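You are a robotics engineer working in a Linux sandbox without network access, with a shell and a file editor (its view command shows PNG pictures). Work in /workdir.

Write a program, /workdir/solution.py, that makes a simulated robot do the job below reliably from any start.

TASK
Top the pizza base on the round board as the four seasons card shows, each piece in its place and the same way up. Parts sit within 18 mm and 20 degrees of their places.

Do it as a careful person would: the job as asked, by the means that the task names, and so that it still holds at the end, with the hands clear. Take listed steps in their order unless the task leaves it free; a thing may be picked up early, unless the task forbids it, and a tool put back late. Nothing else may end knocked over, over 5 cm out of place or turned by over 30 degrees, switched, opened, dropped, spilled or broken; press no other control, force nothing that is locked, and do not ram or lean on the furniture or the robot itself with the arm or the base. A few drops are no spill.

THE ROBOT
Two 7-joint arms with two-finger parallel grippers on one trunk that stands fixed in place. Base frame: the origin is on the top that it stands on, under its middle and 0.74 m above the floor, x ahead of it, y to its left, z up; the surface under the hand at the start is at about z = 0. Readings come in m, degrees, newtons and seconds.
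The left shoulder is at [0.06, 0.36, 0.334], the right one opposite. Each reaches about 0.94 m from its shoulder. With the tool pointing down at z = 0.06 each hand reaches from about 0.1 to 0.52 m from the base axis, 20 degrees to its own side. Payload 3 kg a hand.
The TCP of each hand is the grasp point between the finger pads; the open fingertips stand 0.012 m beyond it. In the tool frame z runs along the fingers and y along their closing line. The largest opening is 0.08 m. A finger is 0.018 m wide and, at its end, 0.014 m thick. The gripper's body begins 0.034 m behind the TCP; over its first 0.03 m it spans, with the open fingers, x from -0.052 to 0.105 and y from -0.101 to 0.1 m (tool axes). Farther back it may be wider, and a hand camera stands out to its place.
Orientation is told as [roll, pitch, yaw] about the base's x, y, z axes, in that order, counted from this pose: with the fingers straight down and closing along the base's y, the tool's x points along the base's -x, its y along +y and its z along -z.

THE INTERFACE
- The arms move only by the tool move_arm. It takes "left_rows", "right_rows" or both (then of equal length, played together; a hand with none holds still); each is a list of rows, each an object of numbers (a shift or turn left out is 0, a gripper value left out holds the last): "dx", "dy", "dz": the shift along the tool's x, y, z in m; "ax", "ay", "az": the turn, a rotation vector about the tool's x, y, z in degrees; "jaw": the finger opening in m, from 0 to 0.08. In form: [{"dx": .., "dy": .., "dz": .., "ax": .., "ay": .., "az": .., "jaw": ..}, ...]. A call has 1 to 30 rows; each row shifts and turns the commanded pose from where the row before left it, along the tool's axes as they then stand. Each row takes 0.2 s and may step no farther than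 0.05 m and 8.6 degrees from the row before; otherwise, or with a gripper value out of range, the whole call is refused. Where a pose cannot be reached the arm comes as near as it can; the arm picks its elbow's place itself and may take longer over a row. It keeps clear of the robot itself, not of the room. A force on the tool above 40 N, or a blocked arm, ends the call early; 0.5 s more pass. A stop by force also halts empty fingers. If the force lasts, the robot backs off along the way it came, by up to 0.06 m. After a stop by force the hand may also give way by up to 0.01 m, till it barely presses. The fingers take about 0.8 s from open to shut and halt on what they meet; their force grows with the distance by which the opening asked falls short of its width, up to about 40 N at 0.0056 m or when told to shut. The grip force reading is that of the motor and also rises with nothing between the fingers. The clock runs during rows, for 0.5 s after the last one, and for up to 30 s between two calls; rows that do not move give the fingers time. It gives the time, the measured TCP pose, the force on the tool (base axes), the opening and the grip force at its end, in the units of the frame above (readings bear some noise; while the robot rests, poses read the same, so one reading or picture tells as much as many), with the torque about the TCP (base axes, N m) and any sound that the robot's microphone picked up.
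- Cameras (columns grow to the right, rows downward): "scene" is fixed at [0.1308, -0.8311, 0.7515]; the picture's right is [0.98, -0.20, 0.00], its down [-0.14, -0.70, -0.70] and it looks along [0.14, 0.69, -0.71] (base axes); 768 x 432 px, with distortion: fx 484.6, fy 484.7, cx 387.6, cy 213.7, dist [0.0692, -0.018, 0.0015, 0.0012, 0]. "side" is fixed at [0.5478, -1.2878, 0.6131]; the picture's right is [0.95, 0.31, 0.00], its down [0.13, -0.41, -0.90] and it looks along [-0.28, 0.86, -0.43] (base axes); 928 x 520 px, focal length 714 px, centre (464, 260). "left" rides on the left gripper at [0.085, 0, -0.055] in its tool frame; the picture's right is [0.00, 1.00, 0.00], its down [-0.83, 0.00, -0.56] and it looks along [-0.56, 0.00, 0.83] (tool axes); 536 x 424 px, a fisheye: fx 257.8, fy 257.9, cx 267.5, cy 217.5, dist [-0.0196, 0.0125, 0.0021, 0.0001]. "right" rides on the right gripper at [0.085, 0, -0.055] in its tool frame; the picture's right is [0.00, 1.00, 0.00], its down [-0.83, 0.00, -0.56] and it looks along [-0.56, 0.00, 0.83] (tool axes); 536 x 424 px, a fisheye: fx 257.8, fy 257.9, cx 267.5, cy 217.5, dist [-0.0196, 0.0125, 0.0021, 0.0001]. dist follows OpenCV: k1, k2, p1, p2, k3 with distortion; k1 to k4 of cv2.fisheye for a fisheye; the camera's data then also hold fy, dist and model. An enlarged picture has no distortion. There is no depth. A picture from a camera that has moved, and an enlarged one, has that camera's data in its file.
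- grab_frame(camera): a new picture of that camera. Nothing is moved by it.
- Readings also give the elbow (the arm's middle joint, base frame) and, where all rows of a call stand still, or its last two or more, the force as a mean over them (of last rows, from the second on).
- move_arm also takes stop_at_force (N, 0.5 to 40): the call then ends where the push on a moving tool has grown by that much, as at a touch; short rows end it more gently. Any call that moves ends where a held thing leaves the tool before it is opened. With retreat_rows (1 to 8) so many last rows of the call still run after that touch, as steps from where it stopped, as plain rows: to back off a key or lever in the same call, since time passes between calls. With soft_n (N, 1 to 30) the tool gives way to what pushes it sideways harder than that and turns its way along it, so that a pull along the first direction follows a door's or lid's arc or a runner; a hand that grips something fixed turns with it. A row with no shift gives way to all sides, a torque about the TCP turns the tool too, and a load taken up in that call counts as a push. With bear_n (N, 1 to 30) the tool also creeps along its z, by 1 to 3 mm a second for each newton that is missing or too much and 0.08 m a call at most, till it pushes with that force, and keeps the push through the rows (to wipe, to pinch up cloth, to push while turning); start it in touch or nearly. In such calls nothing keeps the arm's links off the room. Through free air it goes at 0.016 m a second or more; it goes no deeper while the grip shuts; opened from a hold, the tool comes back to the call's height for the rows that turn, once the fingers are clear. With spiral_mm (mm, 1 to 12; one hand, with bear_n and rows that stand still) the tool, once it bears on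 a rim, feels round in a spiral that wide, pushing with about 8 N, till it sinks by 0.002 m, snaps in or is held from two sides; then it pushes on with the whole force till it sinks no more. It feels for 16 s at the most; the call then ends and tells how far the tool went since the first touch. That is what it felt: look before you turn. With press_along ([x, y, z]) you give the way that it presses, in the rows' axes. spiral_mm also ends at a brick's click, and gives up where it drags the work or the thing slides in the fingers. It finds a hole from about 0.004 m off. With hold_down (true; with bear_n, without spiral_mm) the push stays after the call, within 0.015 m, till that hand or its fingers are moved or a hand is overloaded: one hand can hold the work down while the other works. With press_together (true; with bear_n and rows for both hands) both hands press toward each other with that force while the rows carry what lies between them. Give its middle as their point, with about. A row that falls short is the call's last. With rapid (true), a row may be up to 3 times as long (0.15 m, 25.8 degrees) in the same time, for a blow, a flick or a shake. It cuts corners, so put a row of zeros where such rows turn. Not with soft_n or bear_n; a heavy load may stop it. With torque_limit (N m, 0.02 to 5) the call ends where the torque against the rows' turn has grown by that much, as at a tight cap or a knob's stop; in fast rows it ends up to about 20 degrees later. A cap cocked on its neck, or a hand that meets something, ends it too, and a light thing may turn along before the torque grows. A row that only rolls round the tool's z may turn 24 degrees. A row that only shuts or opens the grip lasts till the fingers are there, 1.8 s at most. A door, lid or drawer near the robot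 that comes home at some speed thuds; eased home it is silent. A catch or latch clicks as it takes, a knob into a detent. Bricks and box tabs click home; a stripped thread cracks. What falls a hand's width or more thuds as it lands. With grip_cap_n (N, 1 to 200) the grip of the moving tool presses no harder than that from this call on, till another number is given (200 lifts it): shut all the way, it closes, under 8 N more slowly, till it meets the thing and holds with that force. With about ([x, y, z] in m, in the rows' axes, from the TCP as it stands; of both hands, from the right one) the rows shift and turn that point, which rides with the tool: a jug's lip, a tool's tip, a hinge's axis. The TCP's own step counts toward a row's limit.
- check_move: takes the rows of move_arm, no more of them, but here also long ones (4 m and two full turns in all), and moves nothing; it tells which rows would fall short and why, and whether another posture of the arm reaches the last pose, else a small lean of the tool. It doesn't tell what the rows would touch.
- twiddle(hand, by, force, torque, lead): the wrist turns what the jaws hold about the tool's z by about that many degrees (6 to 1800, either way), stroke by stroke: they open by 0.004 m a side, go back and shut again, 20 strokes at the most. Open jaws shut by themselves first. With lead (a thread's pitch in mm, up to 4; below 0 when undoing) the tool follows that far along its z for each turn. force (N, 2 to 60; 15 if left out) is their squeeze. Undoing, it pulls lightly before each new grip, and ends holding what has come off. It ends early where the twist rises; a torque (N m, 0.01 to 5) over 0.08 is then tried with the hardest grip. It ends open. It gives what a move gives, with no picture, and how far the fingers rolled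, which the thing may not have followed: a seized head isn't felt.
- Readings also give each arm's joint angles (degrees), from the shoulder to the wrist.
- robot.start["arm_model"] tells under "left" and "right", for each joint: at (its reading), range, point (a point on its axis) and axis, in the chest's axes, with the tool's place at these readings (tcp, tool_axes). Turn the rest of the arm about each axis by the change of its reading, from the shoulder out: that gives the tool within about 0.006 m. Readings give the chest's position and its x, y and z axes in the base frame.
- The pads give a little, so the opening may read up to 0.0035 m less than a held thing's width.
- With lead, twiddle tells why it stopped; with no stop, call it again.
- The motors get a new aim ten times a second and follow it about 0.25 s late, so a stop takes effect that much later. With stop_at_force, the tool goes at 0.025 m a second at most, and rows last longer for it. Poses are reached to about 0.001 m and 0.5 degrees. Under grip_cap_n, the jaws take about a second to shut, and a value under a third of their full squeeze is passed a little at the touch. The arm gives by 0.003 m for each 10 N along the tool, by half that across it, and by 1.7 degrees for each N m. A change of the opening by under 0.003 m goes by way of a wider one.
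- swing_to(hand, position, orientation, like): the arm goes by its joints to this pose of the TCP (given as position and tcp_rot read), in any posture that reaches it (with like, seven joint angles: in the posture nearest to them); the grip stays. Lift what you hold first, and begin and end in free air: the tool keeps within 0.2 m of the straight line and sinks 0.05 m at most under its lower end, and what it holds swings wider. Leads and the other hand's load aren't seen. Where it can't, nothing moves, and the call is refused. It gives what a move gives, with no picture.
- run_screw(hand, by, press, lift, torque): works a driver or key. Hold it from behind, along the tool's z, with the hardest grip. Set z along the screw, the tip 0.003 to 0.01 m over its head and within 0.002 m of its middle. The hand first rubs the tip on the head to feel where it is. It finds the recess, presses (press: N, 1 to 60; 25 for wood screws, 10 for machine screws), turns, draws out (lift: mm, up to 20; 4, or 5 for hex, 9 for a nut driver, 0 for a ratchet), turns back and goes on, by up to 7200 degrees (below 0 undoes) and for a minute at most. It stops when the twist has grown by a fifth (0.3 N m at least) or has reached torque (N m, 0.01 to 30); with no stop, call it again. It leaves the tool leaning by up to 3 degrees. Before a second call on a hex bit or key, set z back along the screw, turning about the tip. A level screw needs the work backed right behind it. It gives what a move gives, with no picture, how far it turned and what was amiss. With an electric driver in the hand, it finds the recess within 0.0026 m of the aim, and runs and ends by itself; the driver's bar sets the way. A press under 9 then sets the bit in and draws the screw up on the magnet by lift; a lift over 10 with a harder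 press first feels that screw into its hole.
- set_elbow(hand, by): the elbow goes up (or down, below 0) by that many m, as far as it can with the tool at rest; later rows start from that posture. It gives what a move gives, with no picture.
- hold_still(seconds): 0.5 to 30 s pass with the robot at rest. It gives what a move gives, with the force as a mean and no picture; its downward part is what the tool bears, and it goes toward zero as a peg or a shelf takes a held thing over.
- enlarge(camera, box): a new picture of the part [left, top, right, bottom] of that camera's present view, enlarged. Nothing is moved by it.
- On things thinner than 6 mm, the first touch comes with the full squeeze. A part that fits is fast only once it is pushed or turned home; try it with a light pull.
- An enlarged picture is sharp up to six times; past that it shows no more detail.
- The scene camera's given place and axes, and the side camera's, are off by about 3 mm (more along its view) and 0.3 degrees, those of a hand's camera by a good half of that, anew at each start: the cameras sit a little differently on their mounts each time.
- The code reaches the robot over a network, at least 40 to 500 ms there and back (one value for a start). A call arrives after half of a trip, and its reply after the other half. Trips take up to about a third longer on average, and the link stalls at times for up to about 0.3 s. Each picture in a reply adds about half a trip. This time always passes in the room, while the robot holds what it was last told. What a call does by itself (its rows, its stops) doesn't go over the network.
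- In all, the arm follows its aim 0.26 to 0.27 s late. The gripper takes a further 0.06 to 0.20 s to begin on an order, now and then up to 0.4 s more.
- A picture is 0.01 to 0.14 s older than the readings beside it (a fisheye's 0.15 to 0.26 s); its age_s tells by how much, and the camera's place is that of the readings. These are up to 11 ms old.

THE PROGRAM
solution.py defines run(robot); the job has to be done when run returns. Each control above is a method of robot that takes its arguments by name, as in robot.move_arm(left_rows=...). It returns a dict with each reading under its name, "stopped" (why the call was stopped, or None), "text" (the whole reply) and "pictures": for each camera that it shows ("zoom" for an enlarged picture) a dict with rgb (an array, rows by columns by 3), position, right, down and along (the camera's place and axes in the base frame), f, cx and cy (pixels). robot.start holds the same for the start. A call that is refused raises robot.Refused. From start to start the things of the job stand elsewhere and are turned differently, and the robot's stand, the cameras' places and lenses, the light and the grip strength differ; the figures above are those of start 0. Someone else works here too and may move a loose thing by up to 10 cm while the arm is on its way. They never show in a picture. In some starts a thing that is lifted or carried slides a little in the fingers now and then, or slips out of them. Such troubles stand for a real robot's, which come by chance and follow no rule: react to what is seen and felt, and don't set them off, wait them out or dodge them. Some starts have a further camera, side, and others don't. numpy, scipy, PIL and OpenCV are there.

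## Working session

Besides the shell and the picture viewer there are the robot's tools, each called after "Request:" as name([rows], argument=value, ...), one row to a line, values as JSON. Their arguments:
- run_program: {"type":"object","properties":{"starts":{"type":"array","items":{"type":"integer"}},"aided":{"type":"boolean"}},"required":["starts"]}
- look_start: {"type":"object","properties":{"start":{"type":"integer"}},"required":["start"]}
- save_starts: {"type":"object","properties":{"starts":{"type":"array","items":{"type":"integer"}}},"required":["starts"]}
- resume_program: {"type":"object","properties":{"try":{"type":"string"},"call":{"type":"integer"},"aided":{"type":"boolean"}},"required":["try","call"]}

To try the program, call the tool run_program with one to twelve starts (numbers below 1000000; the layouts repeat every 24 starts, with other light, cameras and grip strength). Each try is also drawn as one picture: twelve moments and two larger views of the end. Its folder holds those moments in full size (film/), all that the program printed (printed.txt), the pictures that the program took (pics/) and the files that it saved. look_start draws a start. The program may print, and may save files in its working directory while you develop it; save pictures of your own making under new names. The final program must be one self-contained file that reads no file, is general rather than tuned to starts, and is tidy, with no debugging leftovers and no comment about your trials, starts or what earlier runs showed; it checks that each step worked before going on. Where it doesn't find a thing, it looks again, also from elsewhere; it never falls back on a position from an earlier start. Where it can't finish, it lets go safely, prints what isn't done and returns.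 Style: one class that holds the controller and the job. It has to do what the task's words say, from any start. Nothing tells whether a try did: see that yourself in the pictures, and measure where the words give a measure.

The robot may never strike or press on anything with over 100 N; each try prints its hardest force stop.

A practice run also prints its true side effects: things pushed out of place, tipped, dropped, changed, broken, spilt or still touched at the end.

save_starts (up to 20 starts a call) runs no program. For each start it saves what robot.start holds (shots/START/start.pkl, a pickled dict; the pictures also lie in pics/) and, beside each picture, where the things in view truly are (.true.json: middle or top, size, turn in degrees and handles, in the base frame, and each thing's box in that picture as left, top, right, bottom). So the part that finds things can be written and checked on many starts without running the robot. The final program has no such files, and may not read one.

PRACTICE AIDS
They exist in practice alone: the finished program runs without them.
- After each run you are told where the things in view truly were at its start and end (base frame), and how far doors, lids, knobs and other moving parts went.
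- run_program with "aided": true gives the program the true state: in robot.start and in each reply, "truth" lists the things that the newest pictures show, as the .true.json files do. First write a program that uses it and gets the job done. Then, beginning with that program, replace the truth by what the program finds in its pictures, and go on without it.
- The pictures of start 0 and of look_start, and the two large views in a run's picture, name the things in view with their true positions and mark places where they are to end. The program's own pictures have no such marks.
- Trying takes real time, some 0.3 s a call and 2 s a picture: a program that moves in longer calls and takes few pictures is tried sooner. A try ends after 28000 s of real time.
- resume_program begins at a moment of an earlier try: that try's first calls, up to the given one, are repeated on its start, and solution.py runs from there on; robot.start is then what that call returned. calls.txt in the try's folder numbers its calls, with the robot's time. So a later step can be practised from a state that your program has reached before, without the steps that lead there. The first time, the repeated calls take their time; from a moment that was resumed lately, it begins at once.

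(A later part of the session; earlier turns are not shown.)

```bash
cd /workdir && cat src/f_motion.py src/g_plan.py
```

```text
    # ------------------------------------------------------------------ moving

    def measured_pose(self, hand):
        roll, pitch, yaw = self.state[hand + "_tcp_rot"]
        return np.array(self.state[hand + "_position"], float), self.tool_axes(yaw, pitch, roll)

    def pose(self, hand):
        """The commanded pose, with the yaw counted within half a turn of the arm's bearing."""
        position, axes = self.aim[hand]
        ahead, bearing = -axes[:, 0], self.bearing(hand, position)
        yaw = bearing + self.wrap(np.degrees(np.arctan2(ahead[1], ahead[0])) - bearing, 360)
        return np.array([*position, yaw, -np.degrees(np.arcsin(ahead[2]))])

    def bearing(self, hand, point):
        dx, dy = point[:2] - self.SHOULDERS[hand][:2]
        return np.degrees(np.arctan2(dy, dx))

    def gap(self, hand):
        return self.state[hand + "_finger_gap"]

    def carries(self, hand):
        return self.held is not None and self.held.hand == hand

    def grip_force(self, hand):
        return self.state[hand + "_grip_force"]

    def feels_piece(self, plan):
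        """A very light hold does not show in the force, so the opening counts as well."""
        gap = self.gap(plan.hand)
        return gap > 0.006 and (gap > plan.width - 0.007 or self.grip_force(plan.hand) > 0.9)

    def rows(self, hand, poses, step, turn_step):
        """Rows that lead straight through these poses, and where each row ends."""
        position, axes = self.aim[hand]
        rows, ends = [], []
        for pose in poses:
            shift = pose[:3] - position
            turn = Rotation.from_matrix(axes.T @ self.tool_axes(*pose[3:])).as_rotvec(degrees=True)
            count = int(np.ceil(max(np.linalg.norm(shift) / step, np.linalg.norm(turn) / turn_step) - 1e-3))
            for _ in range(count):
                rows.append(dict(zip(("dx", "dy", "dz", "ax", "ay", "az"),
                                     (np.r_[axes.T @ shift, turn] / count).tolist())))
                position = position + shift / count
                axes = axes @ Rotation.from_rotvec(turn / count, degrees=True).as_matrix()
                ends.append((position, axes))
        return (rows, ends) if rows else ([{"dz": 0.0}], [self.aim[hand]])

    def move(self, hand, poses, step=0.04, jaw=None, rest=0, **options):
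        """Go through these poses and rest for some rows. False if the hand was stopped or fell short."""
        rows, ends = self.rows(hand, poses, step, 8)
        rows, ends = rows + [{"dz": 0.0}] * rest, ends + ends[-1:] * rest
        if jaw is not None:
            rows[0]["jaw"] = float(np.clip(jaw, 0, 0.08))
        for first in range(0, len(rows), 30):
            self.state = self.robot.move_arm(**{hand + "_rows": rows[first:first + 30]}, **options)
            self.aim[hand] = ends[first:first + 30][-1]
            if self.state["stopped"] or np.linalg.norm(self.measured_pose(hand)[0] - self.aim[hand][0]) > 0.012:
                self.aim[hand] = self.measured_pose(hand)
                return False
        return True

    @staticmethod
    def lifted(pose, rise):
        return pose + (0, 0, rise, 0, 0)

    def stretch(self, hand, pose):
        """The distance from shoulder to wrist that this pose asks for."""
        up = -self.tool_axes(*pose[3:])[:, 2]
        span = pose[:3] + self.WRIST_BACK * up - self.SHOULDERS[hand]
        return np.hypot(span @ up, np.linalg.norm(np.cross(span, up)) - self.WRIST_ASIDE)

    def eased(self, hand, pose):
        """The pose with as much more lean as the arm needs so near its own base."""
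        pose = np.array(pose, float)
        while (self.stretch(hand, pose) < self.FOLDED and pose[4] < 38
               and abs(pose[3] - self.bearing(hand, pose)) < 65):
            pose[4] += 2
        return pose

    def route(self, hand, start, goal):
        """Poses that rise, cross over and sink to the goal. Where the straight way would brush
        the card or the robot's uprights, the hand turns over the middle of the table."""
        level = max(min(start[2], goal[2]), self.CARRY_Z)
        corners = [self.lifted(pose, max(level - pose[2], 0)) for pose in (start, goal)]
        room = [self.body_room(pose) for pose in np.linspace(*corners, 12)]
        if min(room) < min(0.02, room[0], room[-1]) - 0.002:
            corners[1:1] = [np.r_[np.clip(pose[0], 0.28, 0.42), pose[1:]] for pose in corners]
        poses = [corners[0]]
        for a, b in zip(corners, corners[1:]):
            count = int(max(np.linalg.norm((b - a)[:3]) / 0.12, abs(b - a)[3] / 90)) + 1
            poses += list(np.linspace(a, b, count + 1)[1:])
        if not self.carries(hand):
            poses = [self.eased(hand, pose) for pose in poses[:-1]] + poses[-1:]
        return poses + [goal]

    def go(self, hand, way, **options):
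        """Follow the poses that `way` gives, and make sure that a carried piece came along."""
        for _ in range(3):
            arrived = self.move(hand, way(), step=0.025 if self.carries(hand) else 0.04, **options)
            if self.carries(hand) and not self.feels_piece(self.held):
                raise self.Setback(f"the {self.held.piece.kind} slipped from the fingers")
            if arrived:
                return
            # A piece that only shifts between the pads can be reported as lost.
            if "left the tool" not in (self.state["stopped"] or ""):
                break
        raise self.Setback(f"the {hand} hand did not get there: {self.state['stopped'] or 'out of reach'}")

    def travel(self, hand, goal, **options):
        self.go(hand, lambda: self.route(hand, self.pose(hand), goal), **options)

    def park(self, hand):
        goal = np.array([0.33, self.SHOULDERS[hand][1], self.PARK_Z, 0, 0])
        if self.pizza:
            goal[1] = self.pizza.xy[1] + 0.39 * self.SIDES[hand]
        if np.linalg.norm(self.aim[hand][0] - goal[:3]) > 0.02:
            self.travel(hand, self.eased(hand, goal), jaw=0.06)

    def work_with(self, hand):
        self.park(self.OTHER[hand])
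        self.hand = hand

    # ------------------------------------------------------------------ planning a grip

    def on_hand(self, pose, points):
        """Points given as ahead, left and up from the TCP, in the base frame."""
        return pose[:3] + points * (-1, 1, -1) @ self.tool_axes(*pose[3:]).T

    def body_room(self, pose):
        """How far the gripper's body stays from the card's plane and the robot's uprights."""
        body = self.on_hand(pose, self.BODY)
        room = (np.linalg.norm(body[:, None, :2] - self.UPRIGHTS[:, :2], axis=-1) - self.UPRIGHTS[:, 2]).min()
        return min(room, ((body - self.card.point) @ self.card.normal).min()) if self.card else room

    def relief(self, points):
        """The height of the table, the trays, the board or the bare pizza under these points."""
        ground = np.zeros(points.shape[:-1])
        for tray in self.trays.values():
            ground[(np.abs((points - tray.xy) @ self.turn(tray.angle)) < self.TRAY_HALF_SIZE).all(-1)] = self.TRAY_Z
        local = (points - self.pizza.xy) @ self.turn(self.pizza.angle)
        radius = np.linalg.norm(local, axis=-1)
        height = np.where(np.abs(local).min(-1) < self.STRIP_HALF_WIDTH, self.STRIP_Z, self.SAUCE_Z)
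        height = np.maximum(height, np.minimum(self.SAUCE_Z + 1.1 * (radius - self.RIM_FOOT), self.RIM_Z))
        return np.select([radius < self.RIM_RADIUS, radius < self.BOARD_RADIUS], [height, self.BOARD_Z], ground)

    def floor_under(self, xy):
        """The height on which most of a piece at this spot rests."""
        return float(np.median(self.relief(xy + self.grid((-0.008, 0.009), (-0.008, 0.009), 0.008))))

    def distance_to(self, piece, points):
        """How far these points lie outside a piece's outline."""
        shape = self.KINDS[piece.kind]
        local = np.abs((points - piece.xy) @ self.turn(piece.angle))
        local[..., 0] = np.maximum(local[..., 0] - (shape.long - shape.short), 0)
        return np.linalg.norm(local, axis=-1) - shape.short

    def grip_pose(self, xy, tips_z, yaw, lean):
        """The pose that has the fingertips' lowest edge at a height, with the pads round a spot."""
        sine, cosine = np.sin(np.radians(lean)), np.cos(np.radians(lean))
        half = self.FINGER_WIDTH / 2
        ahead = self.TIP * sine - 0.7 * half * min(2 * sine, 1)
        return np.array([*(xy + self.turn(yaw) @ (ahead, 0)), tips_z + self.TIP * cosine + half * sine, yaw, lean])

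    def finger_prints(self, pose, width, opening, margin=0.0):
        """Points of the fingertips' undersides as they open from a width."""
        ahead = np.linspace(-1, 1, 5) * self.FINGER_WIDTH / 2
        side = np.linspace(width / 2, opening / 2 + self.FINGER_THICKNESS + margin, 6)
        points = np.stack(np.meshgrid(ahead, np.r_[side, -side], -self.TIP), -1).reshape(-1, 3)
        prints = self.on_hand(pose, points)
        prints[:, :2] += np.sign(points[:, :1]) * margin * self.turn(pose[3])[:, 0]
        return prints

    def rate_grip(self, hand, xy, floor, yaw, lean, width, opening, others):
        """The cost of having the fingers round a spot in this way, and how high above the floor
        the fingertips have to stay there."""
        pose = self.grip_pose(xy, floor, yaw, lean)
        away = abs(yaw - self.bearing(hand, xy))
        stretch = self.stretch(hand, np.r_[pose[:2], self.CARRY_Z, yaw, lean])
        if away > 105 or not self.FOLDED - 0.035 < stretch < self.STRETCHED or (room := self.body_room(pose)) < 0.004:
            return np.inf, 0.0
        prints = [self.finger_prints(pose, width, opening, margin) for margin in (0.0, 0.0015, 0.003)]
        rises = [max((self.relief(p[:, :2]) - p[:, 2]).max(), 0) for p in prints]
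        free = min((self.distance_to(other, prints[0][:, :2]).min() for other in others), default=1.0)
        # Other people's things stand beyond the trays.
        spread = np.abs(self.on_hand(pose, self.BODY)[:, 1] - self.pizza.xy[1]).max()
        repeats = sum(grip.hand == hand and abs(grip.yaw - yaw) < 25 and np.linalg.norm(grip.xy - xy) < 0.012
                      for grip in self.grips)
        cost = (max(0.005 - free, 0) * 700 + max(-free, 0) * 3000 + np.mean(rises) * 400
                + max(0.025 - room, 0) * 200 + max(spread - 0.40, 0) * 60 + max(self.FOLDED - stretch, 0) * 100
                + (max(away - 70, 0) / 30) ** 2 + abs(yaw) / 150 + 1.5 * repeats)
        return cost, rises[1]

    def plan_transfer(self, hand, piece, goal, goal_angle):
        """Choose the hand's lean, its yaw for taking and for laying a piece, and the grip's height."""
        shape = self.KINDS[piece.kind]
        goal_floor = self.floor_under(goal)

        def best(xy, floor, yaws, lean, width, slacks):
            near = [p for p in self.pieces if p is not piece and np.linalg.norm(p.xy - xy) < 0.075]
            options = []
            for slack, extra in slacks:
                for yaw in yaws:
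                    cost, rise = self.rate_grip(hand, xy, floor, yaw, lean, width, width + slack, near)
                    options.append((cost + extra, rise, yaw, width + slack))
            return min(options)

        if shape.long == shape.short:
            every = np.arange(-180, 180, 4.0)
            grips = [(0.0, 2 * shape.short, every, every)]
        else:
            halves = np.array([-360, -180, 0, 180])
            grips = [(penalty, 2 * radius, piece.angle + across + halves, goal_angle + across + halves)
                     for penalty, radius, across in ((0.0, shape.short, 0), (2.0, shape.long, 90))]
        plan = Record(cost=np.inf, hand=hand)
        for lean in range(0, 40, 6):
            for penalty, width, take_yaws, lay_yaws in grips:
                if penalty + lean / 12 >= plan.cost:
                    continue
                take_cost, take_rise, take_yaw, opening = best(
                    piece.xy, piece.floor, take_yaws, lean, width, [(0.014, 0), (0.007, 2)])
                if take_cost >= plan.cost:
                    continue
                lay_cost, lay_rise, lay_yaw, _ = best(goal, goal_floor, lay_yaws, lean, width, [(0.004, 0)])
                cost = penalty + lean / 12 + take_cost + lay_cost
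                if cost < plan.cost:
                    hold = max(take_rise + 0.0005, min(lay_rise + 0.0005, shape.hold - lean * 0.0001), 0.002)
                    plan = Record(cost=cost, hand=hand, piece=piece, lean=lean, width=width, opening=opening,
                                  hold=hold, origin=piece.xy, take_yaw=take_yaw, take_z=piece.floor + hold,
                                  lay_yaw=lay_yaw, lay_z=goal_floor + max(hold, lay_rise) + 0.0005)
        return plan
```

```bash
cd /workdir && cat src/h_job.py
```

```text
    # ------------------------------------------------------------------ looking

    def snap(self, hand):
        picture = dict(self.robot.grab_frame(camera=hand)["pictures"][hand], hand=hand)
        picture["between_fingers"] = 0.0 if self.carries(hand) else max(self.gap(hand) / 0.22 - 0.02, 0.01)
        return picture

    def view_pose(self, hand, xy, z, yaw, lean=None):
        """A pose from which the hand's camera has this spot in the middle of its clear view."""
        for tilt in range(0, 40, 5) if lean is None else [lean]:
            camera = self.on_hand(np.array([0, 0, z, 0, tilt]), self.CAMERA)
            ahead = camera[0] + (camera[2] - self.SAUCE_Z) * np.tan(np.radians(22 - tilt))
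            pose = np.array([*(xy - self.turn(yaw) @ (ahead, 0)), z, yaw, tilt])
            for _ in range(15):
                if self.body_room(pose) < 0.02:
                    pose[0] += 0.01 * np.sign(0.35 - pose[0])
            if self.stretch(hand, pose) > self.FOLDED or abs(yaw - self.bearing(hand, pose)) > 65:
                break
        return pose

    def view(self, xy, z, yaw=0.0):
        """Bring the working hand's camera over a spot and take a picture."""
        hand = self.hand
        if self.held:
            self.travel(hand, self.view_pose(hand, xy, z, yaw, self.held.lean), rest=2)
        else:
            self.travel(hand, self.view_pose(hand, xy, z, yaw), rest=2, jaw=0.06)
        return self.snap(hand)

    def look(self, xy, z, yaw=0.0):
        """Note where the pieces round a spot are. True if the pizza was seen where it belongs."""
        picture = self.view(xy, z, yaw)
        seen = self.note_pizza(picture, self.fit_cross(picture, self.pizza))
        self.note_pieces(picture)
        return seen

    def look_closely(self, piece, yaw):
        """Look at a piece from close by, from a second side if need be. False if it is not there."""
        spot = 0.6 * piece.xy + 0.4 * self.pizza.xy if self.on_pizza(piece) else piece.xy
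        for turn in (0, 40 if yaw < self.bearing(self.hand, spot) else -40):
            piece.missed = max(piece.missed, 0.5)
            self.look(spot, self.CLOSE_LOOK_Z, yaw + turn)
            if not piece.missed:
                return True
        self.forget(piece)
        return False

    def note_pizza(self, picture, pizza):
        """Take over a well-founded pose of the pizza; what lies on it goes along."""
        if pizza and pizza.support >= 40:
            for piece in filter(self.on_pizza, self.pieces):
                piece.xy = pizza.xy + self.turn(pizza.angle - self.pizza.angle) @ (piece.xy - self.pizza.xy)
            self.pizza = pizza
            self.dough[picture["hand"]] = pizza.dough
        return pizza is not None

    def note_pieces(self, picture):
        """Bring the list of pieces up to date. One that is missing from two pictures is forgotten."""
        known, self.pieces = self.pieces, []
        for found in self.spot_pieces(picture):
            near = [piece for piece in known if np.linalg.norm(piece.xy - found.xy) < 0.014]
            known = [piece for piece in known if not any(piece is other for other in near)]
            piece = next((piece for piece in near if piece.kind == found.kind), found)
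            vars(piece).update(vars(found), flipped=(piece.flipped + found.flipped) / 2, tries=piece.tries)
            self.pieces.append(piece)
        for piece in known:
            piece.missed += self.in_plain_view(picture, piece)
        self.pieces += [piece for piece in known if piece.missed < 2]

    def forget(self, piece):
        self.pieces = [other for other in self.pieces if other is not piece]

    def find_pizza(self):
        """Find the pizza with the left hand's camera, where it is expected or else anywhere."""
        for picture in self.robot.start["pictures"].values():
            self.pizza = self.pizza or self.spot_pizza(picture)
        self.work_with("left")
        spots = [np.array([0.35, y]) for y in (-0.15, 0.0, 0.15)]
        for spot in [self.pizza.xy] * bool(self.pizza) + spots:
            picture = self.view(spot, self.WIDE_LOOK_Z)
            pizza = self.spot_pizza(picture)
            if pizza and np.linalg.norm(pizza.xy - spot) > 0.04:
                picture = self.view(pizza.xy, self.WIDE_LOOK_Z)
                pizza = self.fit_cross(picture, pizza)
            if pizza and pizza.support >= 40:
                self.note_pizza(picture, pizza)
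                return
        raise self.Setback("the pizza base was not found")

    def read_card(self):
        """Read the places off the card. Two views must agree; they also tell where the card stands."""
        readings = []
        for ahead, left, z in ((0.08, 0.09, 0.32), (0.08, -0.04, 0.31), (0.05, 0.03, 0.35),
                               (0.03, -0.09, 0.33), (0.03, 0.16, 0.33), (0.0, 0.0, 0.3)):
            self.travel("left", np.array([*(self.pizza.xy + (ahead, left)), z, 0, -36]), rest=2, jaw=0.08)
            picture = self.snap("left")
            sight = self.spot_drawing(picture)
            if sight is None:
                continue
            marks = self.read_drawing(picture, sight)
            for other, other_sight, other_marks in readings:
                if self.same_reading(marks, other_marks):
                    origins = [picture["position"], other["position"]]
                    right, left, top, bottom = (
                        self.nearest_point(origins, [sight(end), other_sight(end)])
                        for end in np.array([(1, 0), (-1, 0), (0, 1), (0, -1)]))
                    normal = np.cross(right - left, top - bottom)
                    self.card = Record(point=(top + bottom) / 2, normal=normal / np.linalg.norm(normal))
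                    self.places = [Record(tries=0, laid=0, **vars(mark)) for mark in marks]
                    return
            readings.append((picture, sight, marks))
        raise self.Setback("the card could not be read")

    def survey(self, hand):
        """Look over the pizza and over the tray on this hand's side."""
        self.work_with(hand)
        self.look(self.pizza.xy, self.WIDE_LOOK_Z)
        pictures = [self.view(self.pizza.xy + (ahead, 0.26 * self.SIDES[hand]), self.WIDE_LOOK_Z)
                    for ahead in (0.03, -0.07)]
        if trays := [tray for tray in map(self.spot_tray, pictures) if tray]:
            self.trays[hand] = max(trays, key=lambda tray: tray.support)
        for picture in pictures:
            self.note_pieces(picture)

    def search(self, kind):
        """Look everywhere, from above and then from nearer by, till a spare piece of this kind shows."""
        hands = (self.hand, self.OTHER[self.hand])
        for hand in hands:
            self.survey(hand)
            if self.spare_pieces(kind):
                return True
        for hand in hands[::-1]:
            self.work_with(hand)
            for aside in (0.04, 0.18, 0.32):
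                for ahead in (-0.12, 0.0, 0.11):
                    with suppress(self.Setback):
                        self.look(self.pizza.xy + (ahead, aside * self.SIDES[hand]), 0.15, -20 * self.SIDES[hand])
                    if self.spare_pieces(kind):
                        return True
        return False

    def inspect(self):
        """Go over the topped pizza quarter by quarter."""
        self.inspected = True
        self.work_with("left")
        for corner in ((1, 1), (1, -1), (-1, -1), (-1, 1)):
            self.look(self.pizza.xy + 0.04 * np.array(corner), self.CLOSE_LOOK_Z + 0.02)
        for piece in [piece for piece in self.pieces if piece.missed and self.on_pizza(piece)]:
            self.look_closely(piece, -30.0)

    # ------------------------------------------------------------------ handling a piece

    def shut(self, plan):
        """Close on a piece. A touch that leaves it loose is repeated; a harder squeeze could crush it."""
        for again in range(5):
            if again:
                self.move(plan.hand, [], jaw=plan.opening)
            self.move(plan.hand, [], jaw=0.0, grip_cap_n=self.KINDS[plan.piece.kind].squeeze)
            if self.grip_force(plan.hand) > 1.5 or self.gap(plan.hand) < plan.width - 0.002:
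                break
        return self.feels_piece(plan)

    def take(self, plan):
        """Pick a piece up, after a last look at it from just above."""
        hand, piece = plan.hand, plan.piece
        top = piece.floor + self.KINDS[piece.kind].height
        stubborn = piece.tries > 3

        def pose(tips_z):
            return self.grip_pose(plan.origin, tips_z, plan.take_yaw, plan.lean)

        self.grips.append(Record(hand=hand, xy=plan.origin, yaw=plan.take_yaw))
        self.travel(hand, pose(top + 0.018), jaw=plan.opening, grip_cap_n=200, rest=2)
        piece.missed = 0.5
        self.note_pieces(self.snap(hand))
        if (piece.missed or np.linalg.norm(piece.xy - plan.origin) > 0.009) and not stubborn:
            raise self.Setback(f"the {piece.kind} is no longer under the hand")
        self.inspected = False
        self.move(hand, [pose(plan.take_z)], step=0.003, stop_at_force=3)
        if self.state[hand + "_position"][2] > pose(plan.take_z + 0.004)[2]:
            raise self.Setback(f"the fingers met something above the {piece.kind}")
        if not self.shut(plan) or (abs(self.gap(hand) - plan.width) > 0.0065 and not stubborn):
            self.move(hand, [], jaw=plan.opening)
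            raise self.Setback(f"the fingers did not close well on the {piece.kind}")
        self.held = plan
        self.forget(piece)

    def lower(self, pose):
        """Sink with the held piece to a pose or till it touches; gives how far above the pose that was."""
        hand = self.held.hand
        self.travel(hand, self.lifted(pose, 0.02))
        if not self.move(hand, [pose], step=0.003, stop_at_force=2.5) and "left the tool" in str(self.state["stopped"]):
            self.move(hand, [pose], step=0.003, stop_at_force=2.5)
        return self.state[hand + "_position"][2] - pose[2]

    def let_go(self):
        """Open just wide enough, so that the neighbours stay put, and rise clear."""
        plan, self.held = self.held, None
        self.move(plan.hand, [], jaw=max(self.gap(plan.hand), plan.width) + 0.004)
        self.move(plan.hand, [self.lifted(self.pose(plan.hand), 0.022)], step=0.008)

    def lay(self, place):
        """Lay the held piece on its place, if that is still there and free, and look at the result."""
        plan = self.held
        spot = 0.4 * self.place_xy(place) + 0.6 * self.pizza.xy
        if not any(self.look(spot, z, plan.lay_yaw) for z in (self.CARRY_Z, self.CLOSE_LOOK_Z + 0.02)):
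            self.put_back()
            self.find_pizza()
            return
        goal = self.place_xy(place)
        self.grips.append(Record(hand=plan.hand, xy=goal, yaw=plan.lay_yaw))
        if self.blocked(place) or self.lower(self.grip_pose(goal, plan.lay_z, plan.lay_yaw, plan.lean)) > 0.0095:
            raise self.Setback(f"something is in the way of the {place.kind}")
        self.let_go()
        place.laid += 1
        piece = Record(kind=place.kind, xy=goal, angle=self.place_angle(place), floor=self.SAUCE_Z,
                       flipped=0.0, missed=0, tries=0)
        self.pieces.append(piece)
        self.look_closely(piece, plan.lay_yaw)

    def put_back(self):
        plan = self.held
        with suppress(self.Setback):
            self.lower(self.grip_pose(plan.origin, plan.take_z + 0.001, plan.take_yaw, plan.lean))
        self.let_go()
        self.look(plan.origin, self.WIDE_LOOK_Z)

    def turn_over(self, taker):
        """Pass the held piece to the other hand, nose to nose, which turns it upside down."""
        giver = self.held
        right = giver if giver.hand == "right" else taker
        middle = np.array([0.34, -0.04, 0.18 + self.WRIST_BACK * np.sin(np.radians(right.lean))])

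        def ready(plan):
            return np.array([*(middle + (0.04, 0.2 * self.SIDES[plan.hand], 0.02)), 0, plan.lean])

        def facing(plan, back=0.0):
            tips = plan.hold - self.KINDS[plan.piece.kind].height / 2 + back
            ahead, _, up = self.grip_pose(np.zeros(2), tips, 0, plan.lean)[:3]
            if plan is right:
                return np.array([*(middle - (0, up, ahead)), -90, 90 + plan.lean, 0])
            return np.array([*(middle + (ahead, up, 0)), -plan.lean, 0, -90])

        self.travel(giver.hand, ready(giver))
        self.travel(taker.hand, ready(taker), jaw=taker.width + 0.022, grip_cap_n=200)
        passed = (self.move(giver.hand, [facing(giver)], step=0.025) and self.feels_piece(giver)
                  and self.move(taker.hand, [facing(taker, 0.05)])
                  and self.move(taker.hand, [facing(taker)], step=0.005, stop_at_force=3) and self.shut(taker))
        self.held, empty = (taker, giver) if passed else (giver, taker)
        self.move(empty.hand, [], jaw=empty.width + 0.022)
        if np.linalg.norm(self.aim[empty.hand][0] - middle) < 0.04:
            self.move(empty.hand, [facing(empty, 0.05)], step=0.02)
        self.move(empty.hand, [ready(empty)])
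        self.work_with(self.held.hand)
        self.go(self.hand, lambda: [ready(self.held)])
        if not passed:
            raise self.Setback(f"the {giver.piece.kind} could not be turned over")

    # ------------------------------------------------------------------ the job

    def place_xy(self, place):
        return self.pizza.xy + self.turn(self.pizza.angle) @ place.spot * self.SAUCE_RADIUS

    def place_angle(self, place):
        return place.angle + self.pizza.angle

    def on_pizza(self, piece):
        return np.linalg.norm(piece.xy - self.pizza.xy) < self.RIM_RADIUS

    def fills(self, piece, place, share=None):
        """Whether a piece lies in this place. The demand eases a little each time it is laid again."""
        share = share or min(self.GOOD_SHARE + 0.08 * max(place.laid - 1, 0), 0.85)
        shape = self.KINDS[piece.kind]
        turned = abs(self.wrap(piece.angle - self.place_angle(place))) if shape.long > shape.short else 0
        return (piece.kind == place.kind and piece.flipped < 0.4 and turned < share * self.ALLOWED_TURN
                and np.linalg.norm(piece.xy - self.place_xy(place)) < share * self.ALLOWED_SHIFT)

    def open_places(self, share=None):
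        return [place for place in self.places if not any(self.fills(piece, place, share) for piece in self.pieces)]

    def spare_pieces(self, kind):
        return [piece for piece in self.pieces
                if piece.kind == kind and not any(self.fills(piece, place) for place in self.places)]

    def blocked(self, place, mover=None):
        return any(self.distance_to(piece, self.place_xy(place)) < self.KINDS[place.kind].short - 0.004
                   for piece in self.pieces if piece is not mover and not piece.missed)

    def next_transfer(self):
        """The piece and the place to do next; the piece is None if there is none to be seen.
        Kinds go in the card's order. Strays on the pizza come first, and the middle of a row
        before its ends, which leaves the fingers the most room."""
        order = list(self.KINDS)

        def rank(piece, place):
            way = np.linalg.norm(piece.xy - self.place_xy(place)) if piece else 1.0
            return (self.blocked(place, piece), order.index(place.kind), piece is None,
                    piece and (piece.tries // 2, way > 0.025, not self.on_pizza(piece)),
                    round(np.ptp(np.abs(place.spot)), 1) > 0.2, way)

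        pairs = [(piece, place) for place in self.open_places() if place.tries < self.TRIES_PER_PLACE
                 for piece in self.spare_pieces(place.kind) or [None]]
        return min(pairs, key=lambda pair: rank(*pair), default=None)

    def best_plan(self, piece, place):
        """How to take a piece: to its place, or only as far as the other hand if it is upside down."""
        aside = piece.xy[1] - self.pizza.xy[1]
        goal = (piece.xy, piece.angle) if piece.flipped >= 0.4 else (self.place_xy(place), self.place_angle(place))
        plans = [self.plan_transfer(hand, piece, *goal) for hand, side in self.SIDES.items() if aside * side > -0.15]
        plan = min(plans, key=lambda plan: plan.cost + (plan.hand != self.hand))
        if plan.cost == np.inf:
            raise self.Setback(f"the {piece.kind} lies out of reach")
        return plan

    def transfer(self, piece, place):
        piece.tries += 1
        plan = self.best_plan(piece, place)
        self.work_with(plan.hand)
        if not self.look_closely(piece, plan.take_yaw):
            raise self.Setback(f"the {piece.kind} is not where it was seen")
        if self.fills(piece, place):
            return
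        flipped = piece.flipped >= 0.4
        plan = self.best_plan(piece, place)
        self.work_with(plan.hand)
        self.take(plan)
        if flipped:
            goal = self.place_xy(place)
            upright = Record(kind=piece.kind, xy=goal, angle=0.0, floor=self.SAUCE_Z)
            taker = self.plan_transfer(self.OTHER[plan.hand], upright, goal, 0.0)
            if taker.cost == np.inf:
                raise self.Setback(f"the other hand cannot lay the {piece.kind}")
            self.turn_over(taker)
        self.lay(place)

    def recover(self):
        """After a setback: put down what is still held, and see where things are now."""
        spot = self.pose(self.hand)[:2]
        if self.held and self.feels_piece(self.held):
            self.put_back()
            return
        if self.held:
            spot, self.held = (spot + self.held.origin) / 2, None
        self.move(self.hand, [self.lifted(self.pose(self.hand), 0.025)], step=0.01)
        self.look(spot, self.WIDE_LOOK_Z)

    def top_pizza(self):
        self.find_pizza()
        self.read_card()
        for hand in self.SIDES:
            self.survey(hand)
        while (pair := self.next_transfer()) or not self.inspected:
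            try:
                if pair is None:
                    self.inspect()
                    continue
                piece, place = pair
                place.tries += 1
                if piece:
                    self.transfer(piece, place)
                elif not self.search(place.kind):
                    place.tries += self.TRIES_PER_PLACE // 2
            except self.Setback as setback:
                print(f"Setback: {setback}.")
                with suppress(self.Setback):
                    self.recover()

    def run(self):
        try:
            self.top_pizza()
        except (self.Setback, self.robot.Refused) as trouble:
            print(f"Cannot go on: {trouble}.")
        with suppress(self.Setback, self.robot.Refused):
            if self.held:
                self.put_back()
        for hand in (self.hand, self.OTHER[self.hand]):
            with suppress(self.Setback, self.robot.Refused):
                self.park(hand)
        missing = [place.kind for place in self.open_places(share=1.0)]
        if not self.places:
            print("Not done: no topping was laid.")
        elif missing:
            print(f"Not done: places still lack {', '.join(missing)}.")
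        else:
            print(f"All {len(self.places)} pieces lie in their places.")


def run(robot):
    PizzaTopper(robot).run()
```

```bash
cd /workdir/tmp && for f in det0.py prep.py t16.py t8.py dev_log.py dev_truth.py data.py show.py runs.sh log.sh; do echo "### $f"; cat $f; done
```

```text
### det0.py
import sys; sys.path.insert(0,'/workdir/tmp')
from data import *
import time
src=''.join(open('/workdir/src/'+f).read() for f in sorted(os.listdir('/workdir/src')) if f[0] in 'abcdefgh')
ns={}; exec(compile(src,'src','exec'),ns); PT=ns['PizzaTopper']; Record=ns['Record']
def make(p):
    o=PT.__new__(PT); o.pizza=Record(xy=p['pizza'][0],angle=p['pizza'][1]); o.card=p.get('card') and Record(point=p['card'][0],normal=p['card'][1]); o.pieces=[]; o.held=None
    o.trays={h:Record(xy=v[0],angle=v[1]) for h,v in p.get('trays',{}).items()}; o.dough=p.get('dough',{})
    return o
def load(f):
    p=pickle.load(open(f,'rb')); p['file']=f; return p
### prep.py
# fills in the fields that older pictures lack; writes tmp/set/*.pkl
from det0 import *
os.makedirs('/workdir/tmp/set',exist_ok=True)
for pat in sys.argv[1:]:
  for d in sorted(glob.glob('/workdir/runs/'+pat)):
    fs=sorted(glob.glob(d+'/p*.pkl')); dough={}; trays={}; n=0
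    P=[load(f) for f in fs]
    import json; J=[(f[:-5].split('_')[-1],json.load(open(f))['position']) for f in glob.glob(d+'/pics/*.json') if f.endswith(('left.json','right.json'))]
    card=next((p['card'] for p in P if p.get('card')),None)
    for p in P:
        T=things(p)
        if not usable(p) or not T: continue
        for h,s in (('left',1),('right',-1)):
            xy=np.array([t['centre'][:2] for t in T if (t['centre'][1]-p['pizza'][0][1])*s>0.17])
            if h not in trays and len(xy)==8:
                v=np.linalg.eigh(np.cov(xy.T))[1][:,1]; trays[h]=(xy.mean(0),PT.wrap(np.degrees(np.arctan2(v[1],v[0]))))
    for p in P:
        if not usable(p) or not things(p): continue
        if 'hand' not in p:
            p['hand']=min(J,key=lambda j:np.linalg.norm(np.array(j[1])-p['position']))[0]
        if 'between_fingers' not in p:
            g=p.get('gap',0.06); held=any(t['foot_top_z'][0]>0.04 for t in things(p))
            p['between_fingers']=0.0 if held else max(g/0.22-0.02,0.01)
        if len(p.get('trays',{}))<2: p['trays']={**trays,**p.get('trays',{})}
        p['card']=p.get('card') or card
        o=make(p); z=o.fit_cross(p,o.pizza)
        if z and z.support>=40: dough[p['hand']]=z.dough
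        if p['hand'] not in dough: continue
        p['dough']=dict(dough); n+=1
        pickle.dump(p,open('/workdir/tmp/set/%s_%s'%(os.path.basename(d).replace('start','s'),os.path.basename(p['file'])),'wb'))
    print(d[-12:],n,end='; ')
### t16.py
from t11 import *
g=PT.grid((-.018,.0181),(-.018,.0181),.0006); rad=np.linalg.norm(g,axis=-1)
dot,ring=np.float32(rad<0.003),np.float32((rad>0.006)&(rad<0.009)); K=(dot/dot.sum()-ring/ring.sum())[14:-14,14:-14]
last=None
for r in R:
    if r['f']!=last: p=load(r['f']); o=make(p); last=r['f']
    q=r['q']; c,_=o.sample(p,o.at_height(q['xy']+g,q['floor']+0.009)); P=o.tones(c)
    green=P[...,2]-P[...,0]/2
    d=cv2.GaussianBlur(green,(0,0),1.2)-cv2.GaussianBlur(green,(0,0),3.5)
    pk=np.sort(d[(d==cv2.dilate(d,np.ones((3,3),np.uint8)))&(rad<0.0115)])[::-1]; pk=np.r_[pk,np.zeros(8)]
    m=cv2.filter2D(P[...,2],-1,K)
    face=np.median(P[rad<0.75*PT.KINDS[r['kind']].short],0)
    r['x'].update(spk=pk[5],boss=m[rad<0.008].max(),dent=m[rad<0.005].min(),face2=face-p['dough'][p['hand']],
      blot=np.percentile(np.linalg.norm((P-face)[rad<0.85*PT.KINDS[r['kind']].short][:,:2],axis=-1),90),c15=np.percentile(q['contrast'],15))
    del r['patch']
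pickle.dump(R,open('cands3.pkl','wb'))
for k in KINDS:
    names=['sharp','spk','boss','dent','blot']
    print(k,names)
    T=best([r for r in R if r['kind']==k and r['d']<0.009 and r['t']['kind']==k])
    for name,L in (('true',[r for r in T if r['t']['tilt']<60]),('flip',[r for r in T if r['t']['tilt']>=60]),('false',[r for r in R if r['kind']==k and r['d']>0.02 and r['x']['sharp']>1.6])):
        if len(L)>20: print('  ',name.ljust(5),len(L),' | '.join(str(np.percentile([r['x'][n] for r in L],[0.3,3,50,97,99.7])) for n in names))
    print('   face',[np.percentile([r['x']['face2'][i] for r in T],[0,0.5,50,99.5,100]) for i in range(3)])
### t8.py
from det0 import *
R=pickle.load(open('cands.pkl','rb'))
np.set_printoptions(precision=2,suppress=True,linewidth=200)
LOOK={'mozzarella':((-.11,-.21,0),(.12,.13,.65)),'sausage':((.36,-.13,-.45),(.34,.17,.75)),'olive':((0,-.29,-1.35),(.2,.17,.7)),'mushroom':((.03,-.04,-.45),(.17,.2,.95)),'tomato':((.73,.45,-.5),(.32,.47,.8))}
def off(r):
    P=r['polar'].astype(float); face=np.median(P[1:8].reshape(-1,3),0); c,w=LOOK[r['kind']]
    return np.abs((face-c)/w).max()
def crops(L,out,cols=12):
    ims=[]
    for r in L:
        p=load(r['f']); o=make(p); q=r['q']
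        c,_=o.sample(p,o.at_height(q['xy']+o.grid((.04,-.04),(.04,-.04),-.0008),q['floor']+.009))
        im=np.ascontiguousarray(c[...,::-1].astype(np.uint8))
        cv2.putText(im,'%s %.1f %.2f'%(r['kind'][:3],q['sharpness'],np.percentile(q['contrast'],15)),(1,10),0,.35,(0,255,0),1); cv2.putText(im,r.get('txt','s%.1f'%r['slope']),(1,97),0,.35,(0,255,255),1); ims.append(im)
    cv2.imwrite(out,mont(ims,cols))
if __name__=='__main__':
    ok=[r for r in R if r['q']['whole'] and r['slope']<1.1 and r['card']>0.01 and off(r)<1]
    L=[]
    for k in KINDS:
        F=sorted([r for r in ok if r['kind']==k and r['d']>0.02],key=lambda r:-r['q']['sharpness']-np.log(np.percentile(r['q']['contrast'],15)+.02))
        print(k,len(F),[sum(r['q']['sharpness']>s for r in F) for s in (1.6,1.8,2,2.2,2.4)])
        L+=F[:36:1] if k in('mozzarella','tomato') else F[:12]
    crops(L,'a.png')
### dev_log.py


import pickle, sys
class Logged:
    """Development only: writes every call to log.txt."""
    def __init__(self, robot):
        self._r = robot; self.start = robot.start; self.Refused = robot.Refused; self.n = 0
        self.f = open('log.txt', 'w')
    def __getattr__(self, name):
        fn = getattr(self._r, name)
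        def call(**kw):
            self.n += 1
            fr = sys._getframe(1); chain = []
            while fr and len(chain) < 4:
                chain.append(fr.f_code.co_name); fr = fr.f_back
            try:
                out = fn(**kw)
            except self._r.Refused as e:
                self.f.write('%d %s REFUSED %s\n' % (self.n, name, e)); self.f.flush(); raise
            self.last = out
            line = '%d %s %s' % (self.n, name, '<'.join(chain))
            hands = [h for h in ('left', 'right') if h + '_rows' in kw or kw.get('hand') == h]
            if 't' in out: line += ' t=%.1f' % out['t']
            for h in hands:
                if h + '_position' in out:
                    line += ' %s rows=%d pos=%s rot=%s F=%s gap=%.4f g=%.1f q=%s' % (h, len(kw.get(h + '_rows', [])), out[h + '_position'], out[h + '_tcp_rot'], out[h + '_contact_force'], out[h + '_finger_gap'], out[h + '_grip_force'], [round(a) for a in out[h + '_joint angles']])
            line += ' ' + str({k: v for k, v in kw.items() if not k.endswith('rows')})
            if out.get('stopped'): line += ' STOP ' + str(out['stopped'])
            if name == 'check_move': line += ' ' + out['text'][:200]
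            snd = [l for l in out.get('text', '').split('\n') if 'sound' in l.lower() or 'thud' in l.lower()]
            if snd: line += ' SOUND ' + str(snd)
            self.f.write(line + '\n'); self.f.flush()
            return out
        return call
### dev_truth.py


class Dev(PizzaTopper):
    """Development only: saves every picture; with truth at hand it can stand in for the detector."""
    n = 0
    USE_TRUTH = False
    def snap(self, hand):
        p = super().snap(hand)
        p['truth'] = self.robot.last.get('truth'); p['gap'] = self.gap(hand)
        p['pizza'] = self.pizza and (self.pizza.xy, self.pizza.angle)
        p['card'] = self.card and (self.card.point, self.card.normal)
        p['trays'] = {h: (t.xy, t.angle) for h, t in self.trays.items()}
        p['dough'] = dict(self.dough); p['by'] = sys._getframe(1).f_code.co_name
        self.n += 1
        pickle.dump(p, open('p%03d.pkl' % self.n, 'wb'))
        self.robot.f.write('   picture %d\n' % self.n)
        return p
    def spot_pieces(self, picture):
        if not self.USE_TRUTH:
            out = super().spot_pieces(picture)
        else:
            T = picture['truth']; T = T['things'] if isinstance(T, dict) else T
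            out = []
            for t in T:
                kind = [k for k in self.KINDS if k in t['name']][0]
                xy = np.array(t['centre'][:2])
                if t['foot_top_z'][0] > 0.04: continue
                out.append(Record(kind=kind, xy=xy, floor=self.floor_under(xy), angle=self.wrap(t['yaw']), missed=0, tries=0,
                                  flipped=float(t['tilt'] > 90 and kind in ('tomato', 'mushroom'))))
        self.robot.f.write('   sees ' + ' '.join('%s%s(%.0f,%.0f%s)' % (p.kind[:4], '!' * (p.flipped > .4), *p.xy * 1000, ',%.0f' % p.angle if p.kind == 'olive' else '') for p in out) + '\n')
        return out
    def take(self, plan):
        self.robot.f.write('   PLAN %s %s %s ' % (plan.piece.kind, plan.hand, plan.origin.round(3)) + ' '.join('%s %.3g' % (k, getattr(plan, k)) for k in ('cost', 'lean', 'hold', 'take_yaw', 'lay_yaw', 'lay_z')) + '\n')
        super().take(plan)
    def recover(self):
        self.robot.f.write('   RECOVER %s\n' % (sys.exc_info()[1],))
        super().recover()

def run(robot):
    Dev(Logged(robot)).run()
### data.py
import pickle,glob,sys,cv2,numpy as np,os
sys.path.insert(0,'/workdir/tmp')
from cam import *; from mont import mont
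KINDS=['mozzarella','sausage','olive','mushroom','tomato']
def files(pattern='runs/01[3-9]*'):
    return [f for d in sorted(glob.glob('/workdir/'+pattern)) for f in sorted(glob.glob(d+'/p*.pkl'))]
def things(p):
    T=p.get('truth') or []; T=T['things'] if isinstance(T,dict) else T
    return [dict(t,kind=[k for k in KINDS if k in t['name']][0]) for t in T]
def usable(p): return p.get('model')=='fisheye' and p['along'][2]<-0.55 and p['position'][2]<0.3 and p.get('pizza') is not None
### show.py
import sys,pickle,cv2,numpy as np
sys.path.insert(0,'/workdir/tmp')
from mont import mont
out=sys.argv[1]; cols=int(sys.argv[2]); ims=[]
for f in sys.argv[3:]:
    im=pickle.load(open(f,'rb'))['rgb'][...,::-1].copy() if f.endswith('pkl') else cv2.imread(f)
    cv2.putText(im,'/'.join(f.split('/')[-1:]),(5,15),0,.5,(0,255,0),1); ims.append(im)
cv2.imwrite(out,mont(ims,cols))
### runs.sh
ls -d /workdir/runs/* | tail -$1
### log.sh
cat $1/printed.txt | tr -d "'" | cut -c1-200 | paste -s | sed 's/\t \+/ | /g; s/\t/\n/g'
```

```bash
cd /workdir/tmp && for f in t15.py t14.py probe_scatter.py; do echo "### $f"; cat $f; done; ls set | cut -d_ -f1,2 | sort | uniq -c
```

```text
### t15.py
from t13 import *
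g=PT.grid((-.018,.0181),(-.018,.0181),.0006)
def f3(r):
    p=load(r['f']); o=make(p); q=r['q']
    c,_=o.sample(p,o.at_height(q['xy']+g,q['floor']+0.009)); P=o.tones(c)
    green=P[...,2]-P[...,0]/2
    out={}
    for s1,s2 in ((0.8,2.5),(1.2,3.5)):
        d=cv2.GaussianBlur(green,(0,0),s1)-cv2.GaussianBlur(green,(0,0),s2)
        for R_ in (0.010,0.012):
            pk=np.sort(d[(d==cv2.dilate(d,np.ones((3,3),np.uint8)))&(np.linalg.norm(g,axis=-1)<R_)])[::-1]; pk=np.r_[pk,np.zeros(8)]
            for k in (3,4,5): out[s1,R_,k]=pk[k]
    return out
N=N[::6]
for r in U+F+N: r['z']=f3(r)
for lim in ((0.19,0.7),(1,1.1)):
  print(lim)
  for n in U[0]['z']:
    u,f,z=(np.array([r['z'][n] for r in L if r['h']<lim[0] and r['slope']<lim[1]])*100 for L in (U,F,N)); auc=(u[:,None]<f).mean()
    print(n,'auc %.3f'%auc,len(f),np.percentile(u,[50,95,99,100]).round(1),np.percentile(f,[0,5,20,50]).round(1),np.percentile(z,[50,95,99]).round(1))
### t14.py
from t13 import *
for r in U+F: r['txt']='%.2f %.2f h%d'%(r['y']['shade2'],r['y']['spots3'],r['h']*100)
L=sorted(F,key=lambda r:-r['y']['shade2'])[:24]+sorted(U,key=lambda r:r['y']['shade2'])[:12]+sorted(F,key=lambda r:r['y']['spots3'])[:12]
crops(L,'a.png')
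print([(r['f'][4:],round(r['d']*1000),round(r['q']['floor']*1000),r['t']['foot_top_z']) for r in L[:10]])
### probe_scatter.py

class Probe(Dev):
    USE_TRUTH = True
    def run(self):
        self.find_pizza(); self.read_card()
        for hand in self.SIDES: self.survey(hand)
        rng = np.random.default_rng(int(abs(self.robot.start['pictures']['scene']['position'][0]) * 1e6))
        def free_spot(hand):
            s = self.SIDES[hand]
            for _ in range(200):
                zone = rng.integers(4)
                if zone == 0: xy = self.pizza.xy + self.turn(rng.uniform(0, 360)) @ (rng.uniform(0.02, 0.105), 0)
                elif zone == 1: xy = self.pizza.xy + (rng.uniform(-0.08, 0.1), s * rng.uniform(0.16, 0.21))
                elif zone == 2: xy = self.pizza.xy + (rng.uniform(-0.07, 0.11), s * rng.uniform(0.2, 0.345))
                else: xy = self.pizza.xy + self.turn(rng.uniform(0, 360)) @ (rng.uniform(0.04, 0.095), 0)
                r = np.linalg.norm(xy - self.pizza.xy)
                if not 0.11 < r < 0.168 and min(np.linalg.norm(p.xy - xy) for p in self.pieces) > 0.042: return xy
        jobs = [('tomato', 1), ('mushroom', 1), ('tomato', 1), ('mushroom', 1), ('sausage', 0), ('sausage', 0), ('mozzarella', 0), ('mozzarella', 0), ('olive', 0), ('olive', 0), ('tomato', 0), ('mushroom', 0)]
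        for kind, flip in jobs:
            try:
                piece = max((p for p in self.pieces if p.kind == kind and not p.flipped and p.floor == self.TRAY_Z), key=lambda p: p.xy[0] + rng.uniform(0, 0.1))
                hand = 'left' if piece.xy[1] > self.pizza.xy[1] else 'right'
                last = self.OTHER[hand] if flip else hand
                goal = free_spot(last); angle = rng.uniform(-50, 50)
                self.work_with(hand)
                plan = self.plan_transfer(hand, piece, piece.xy if flip else goal, angle)
                taker = self.plan_transfer(last, Record(kind=kind, xy=goal, angle=0.0, floor=self.floor_under(goal)), goal, 0.0)
                if np.inf in (plan.cost, taker.cost): continue
                self.take(plan)
                if flip: self.turn_over(taker)
                plan = self.held
                self.lower(self.grip_pose(goal, plan.lay_z, plan.lay_yaw, plan.lean)); self.let_go()
                self.look(goal, self.CLOSE_LOOK_Z, plan.lay_yaw)
                self.travel(last, self.grip_pose(goal, self.floor_under(goal) + 0.035, plan.lay_yaw, plan.lean), jaw=plan.opening, rest=2); self.snap(last)
            except self.Setback as e:
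                print('Setback', e)
                with suppress(self.Setback): self.recover()
        for hand in self.SIDES:
            self.survey(hand)
            for aside in (0.04, 0.18, 0.32):
                for ahead in (-0.12, 0.0, 0.11):
                    try: self.look(self.pizza.xy + (ahead, aside * self.SIDES[hand]), 0.15, -20 * self.SIDES[hand])
                    except self.Setback as e: print('grid', hand, aside, ahead, e)
        self.park(self.hand)
        print('calls', self.robot.n)

def run(robot):
    Probe(Logged(robot)).run()
     53 014_s26
     55 014_s27
     54 014_s28
     54 014_s33
     54 014_s38
     55 014_s41
     55 014_s58
     55 014_s71
     54 015_s28
     55 015_s41
     12 016_s0
     50 017_s1
      8 018_s102
     10 018_s107
     67 019_s102
     67 019_s107
     66 019_s112
     67 026_s123
```

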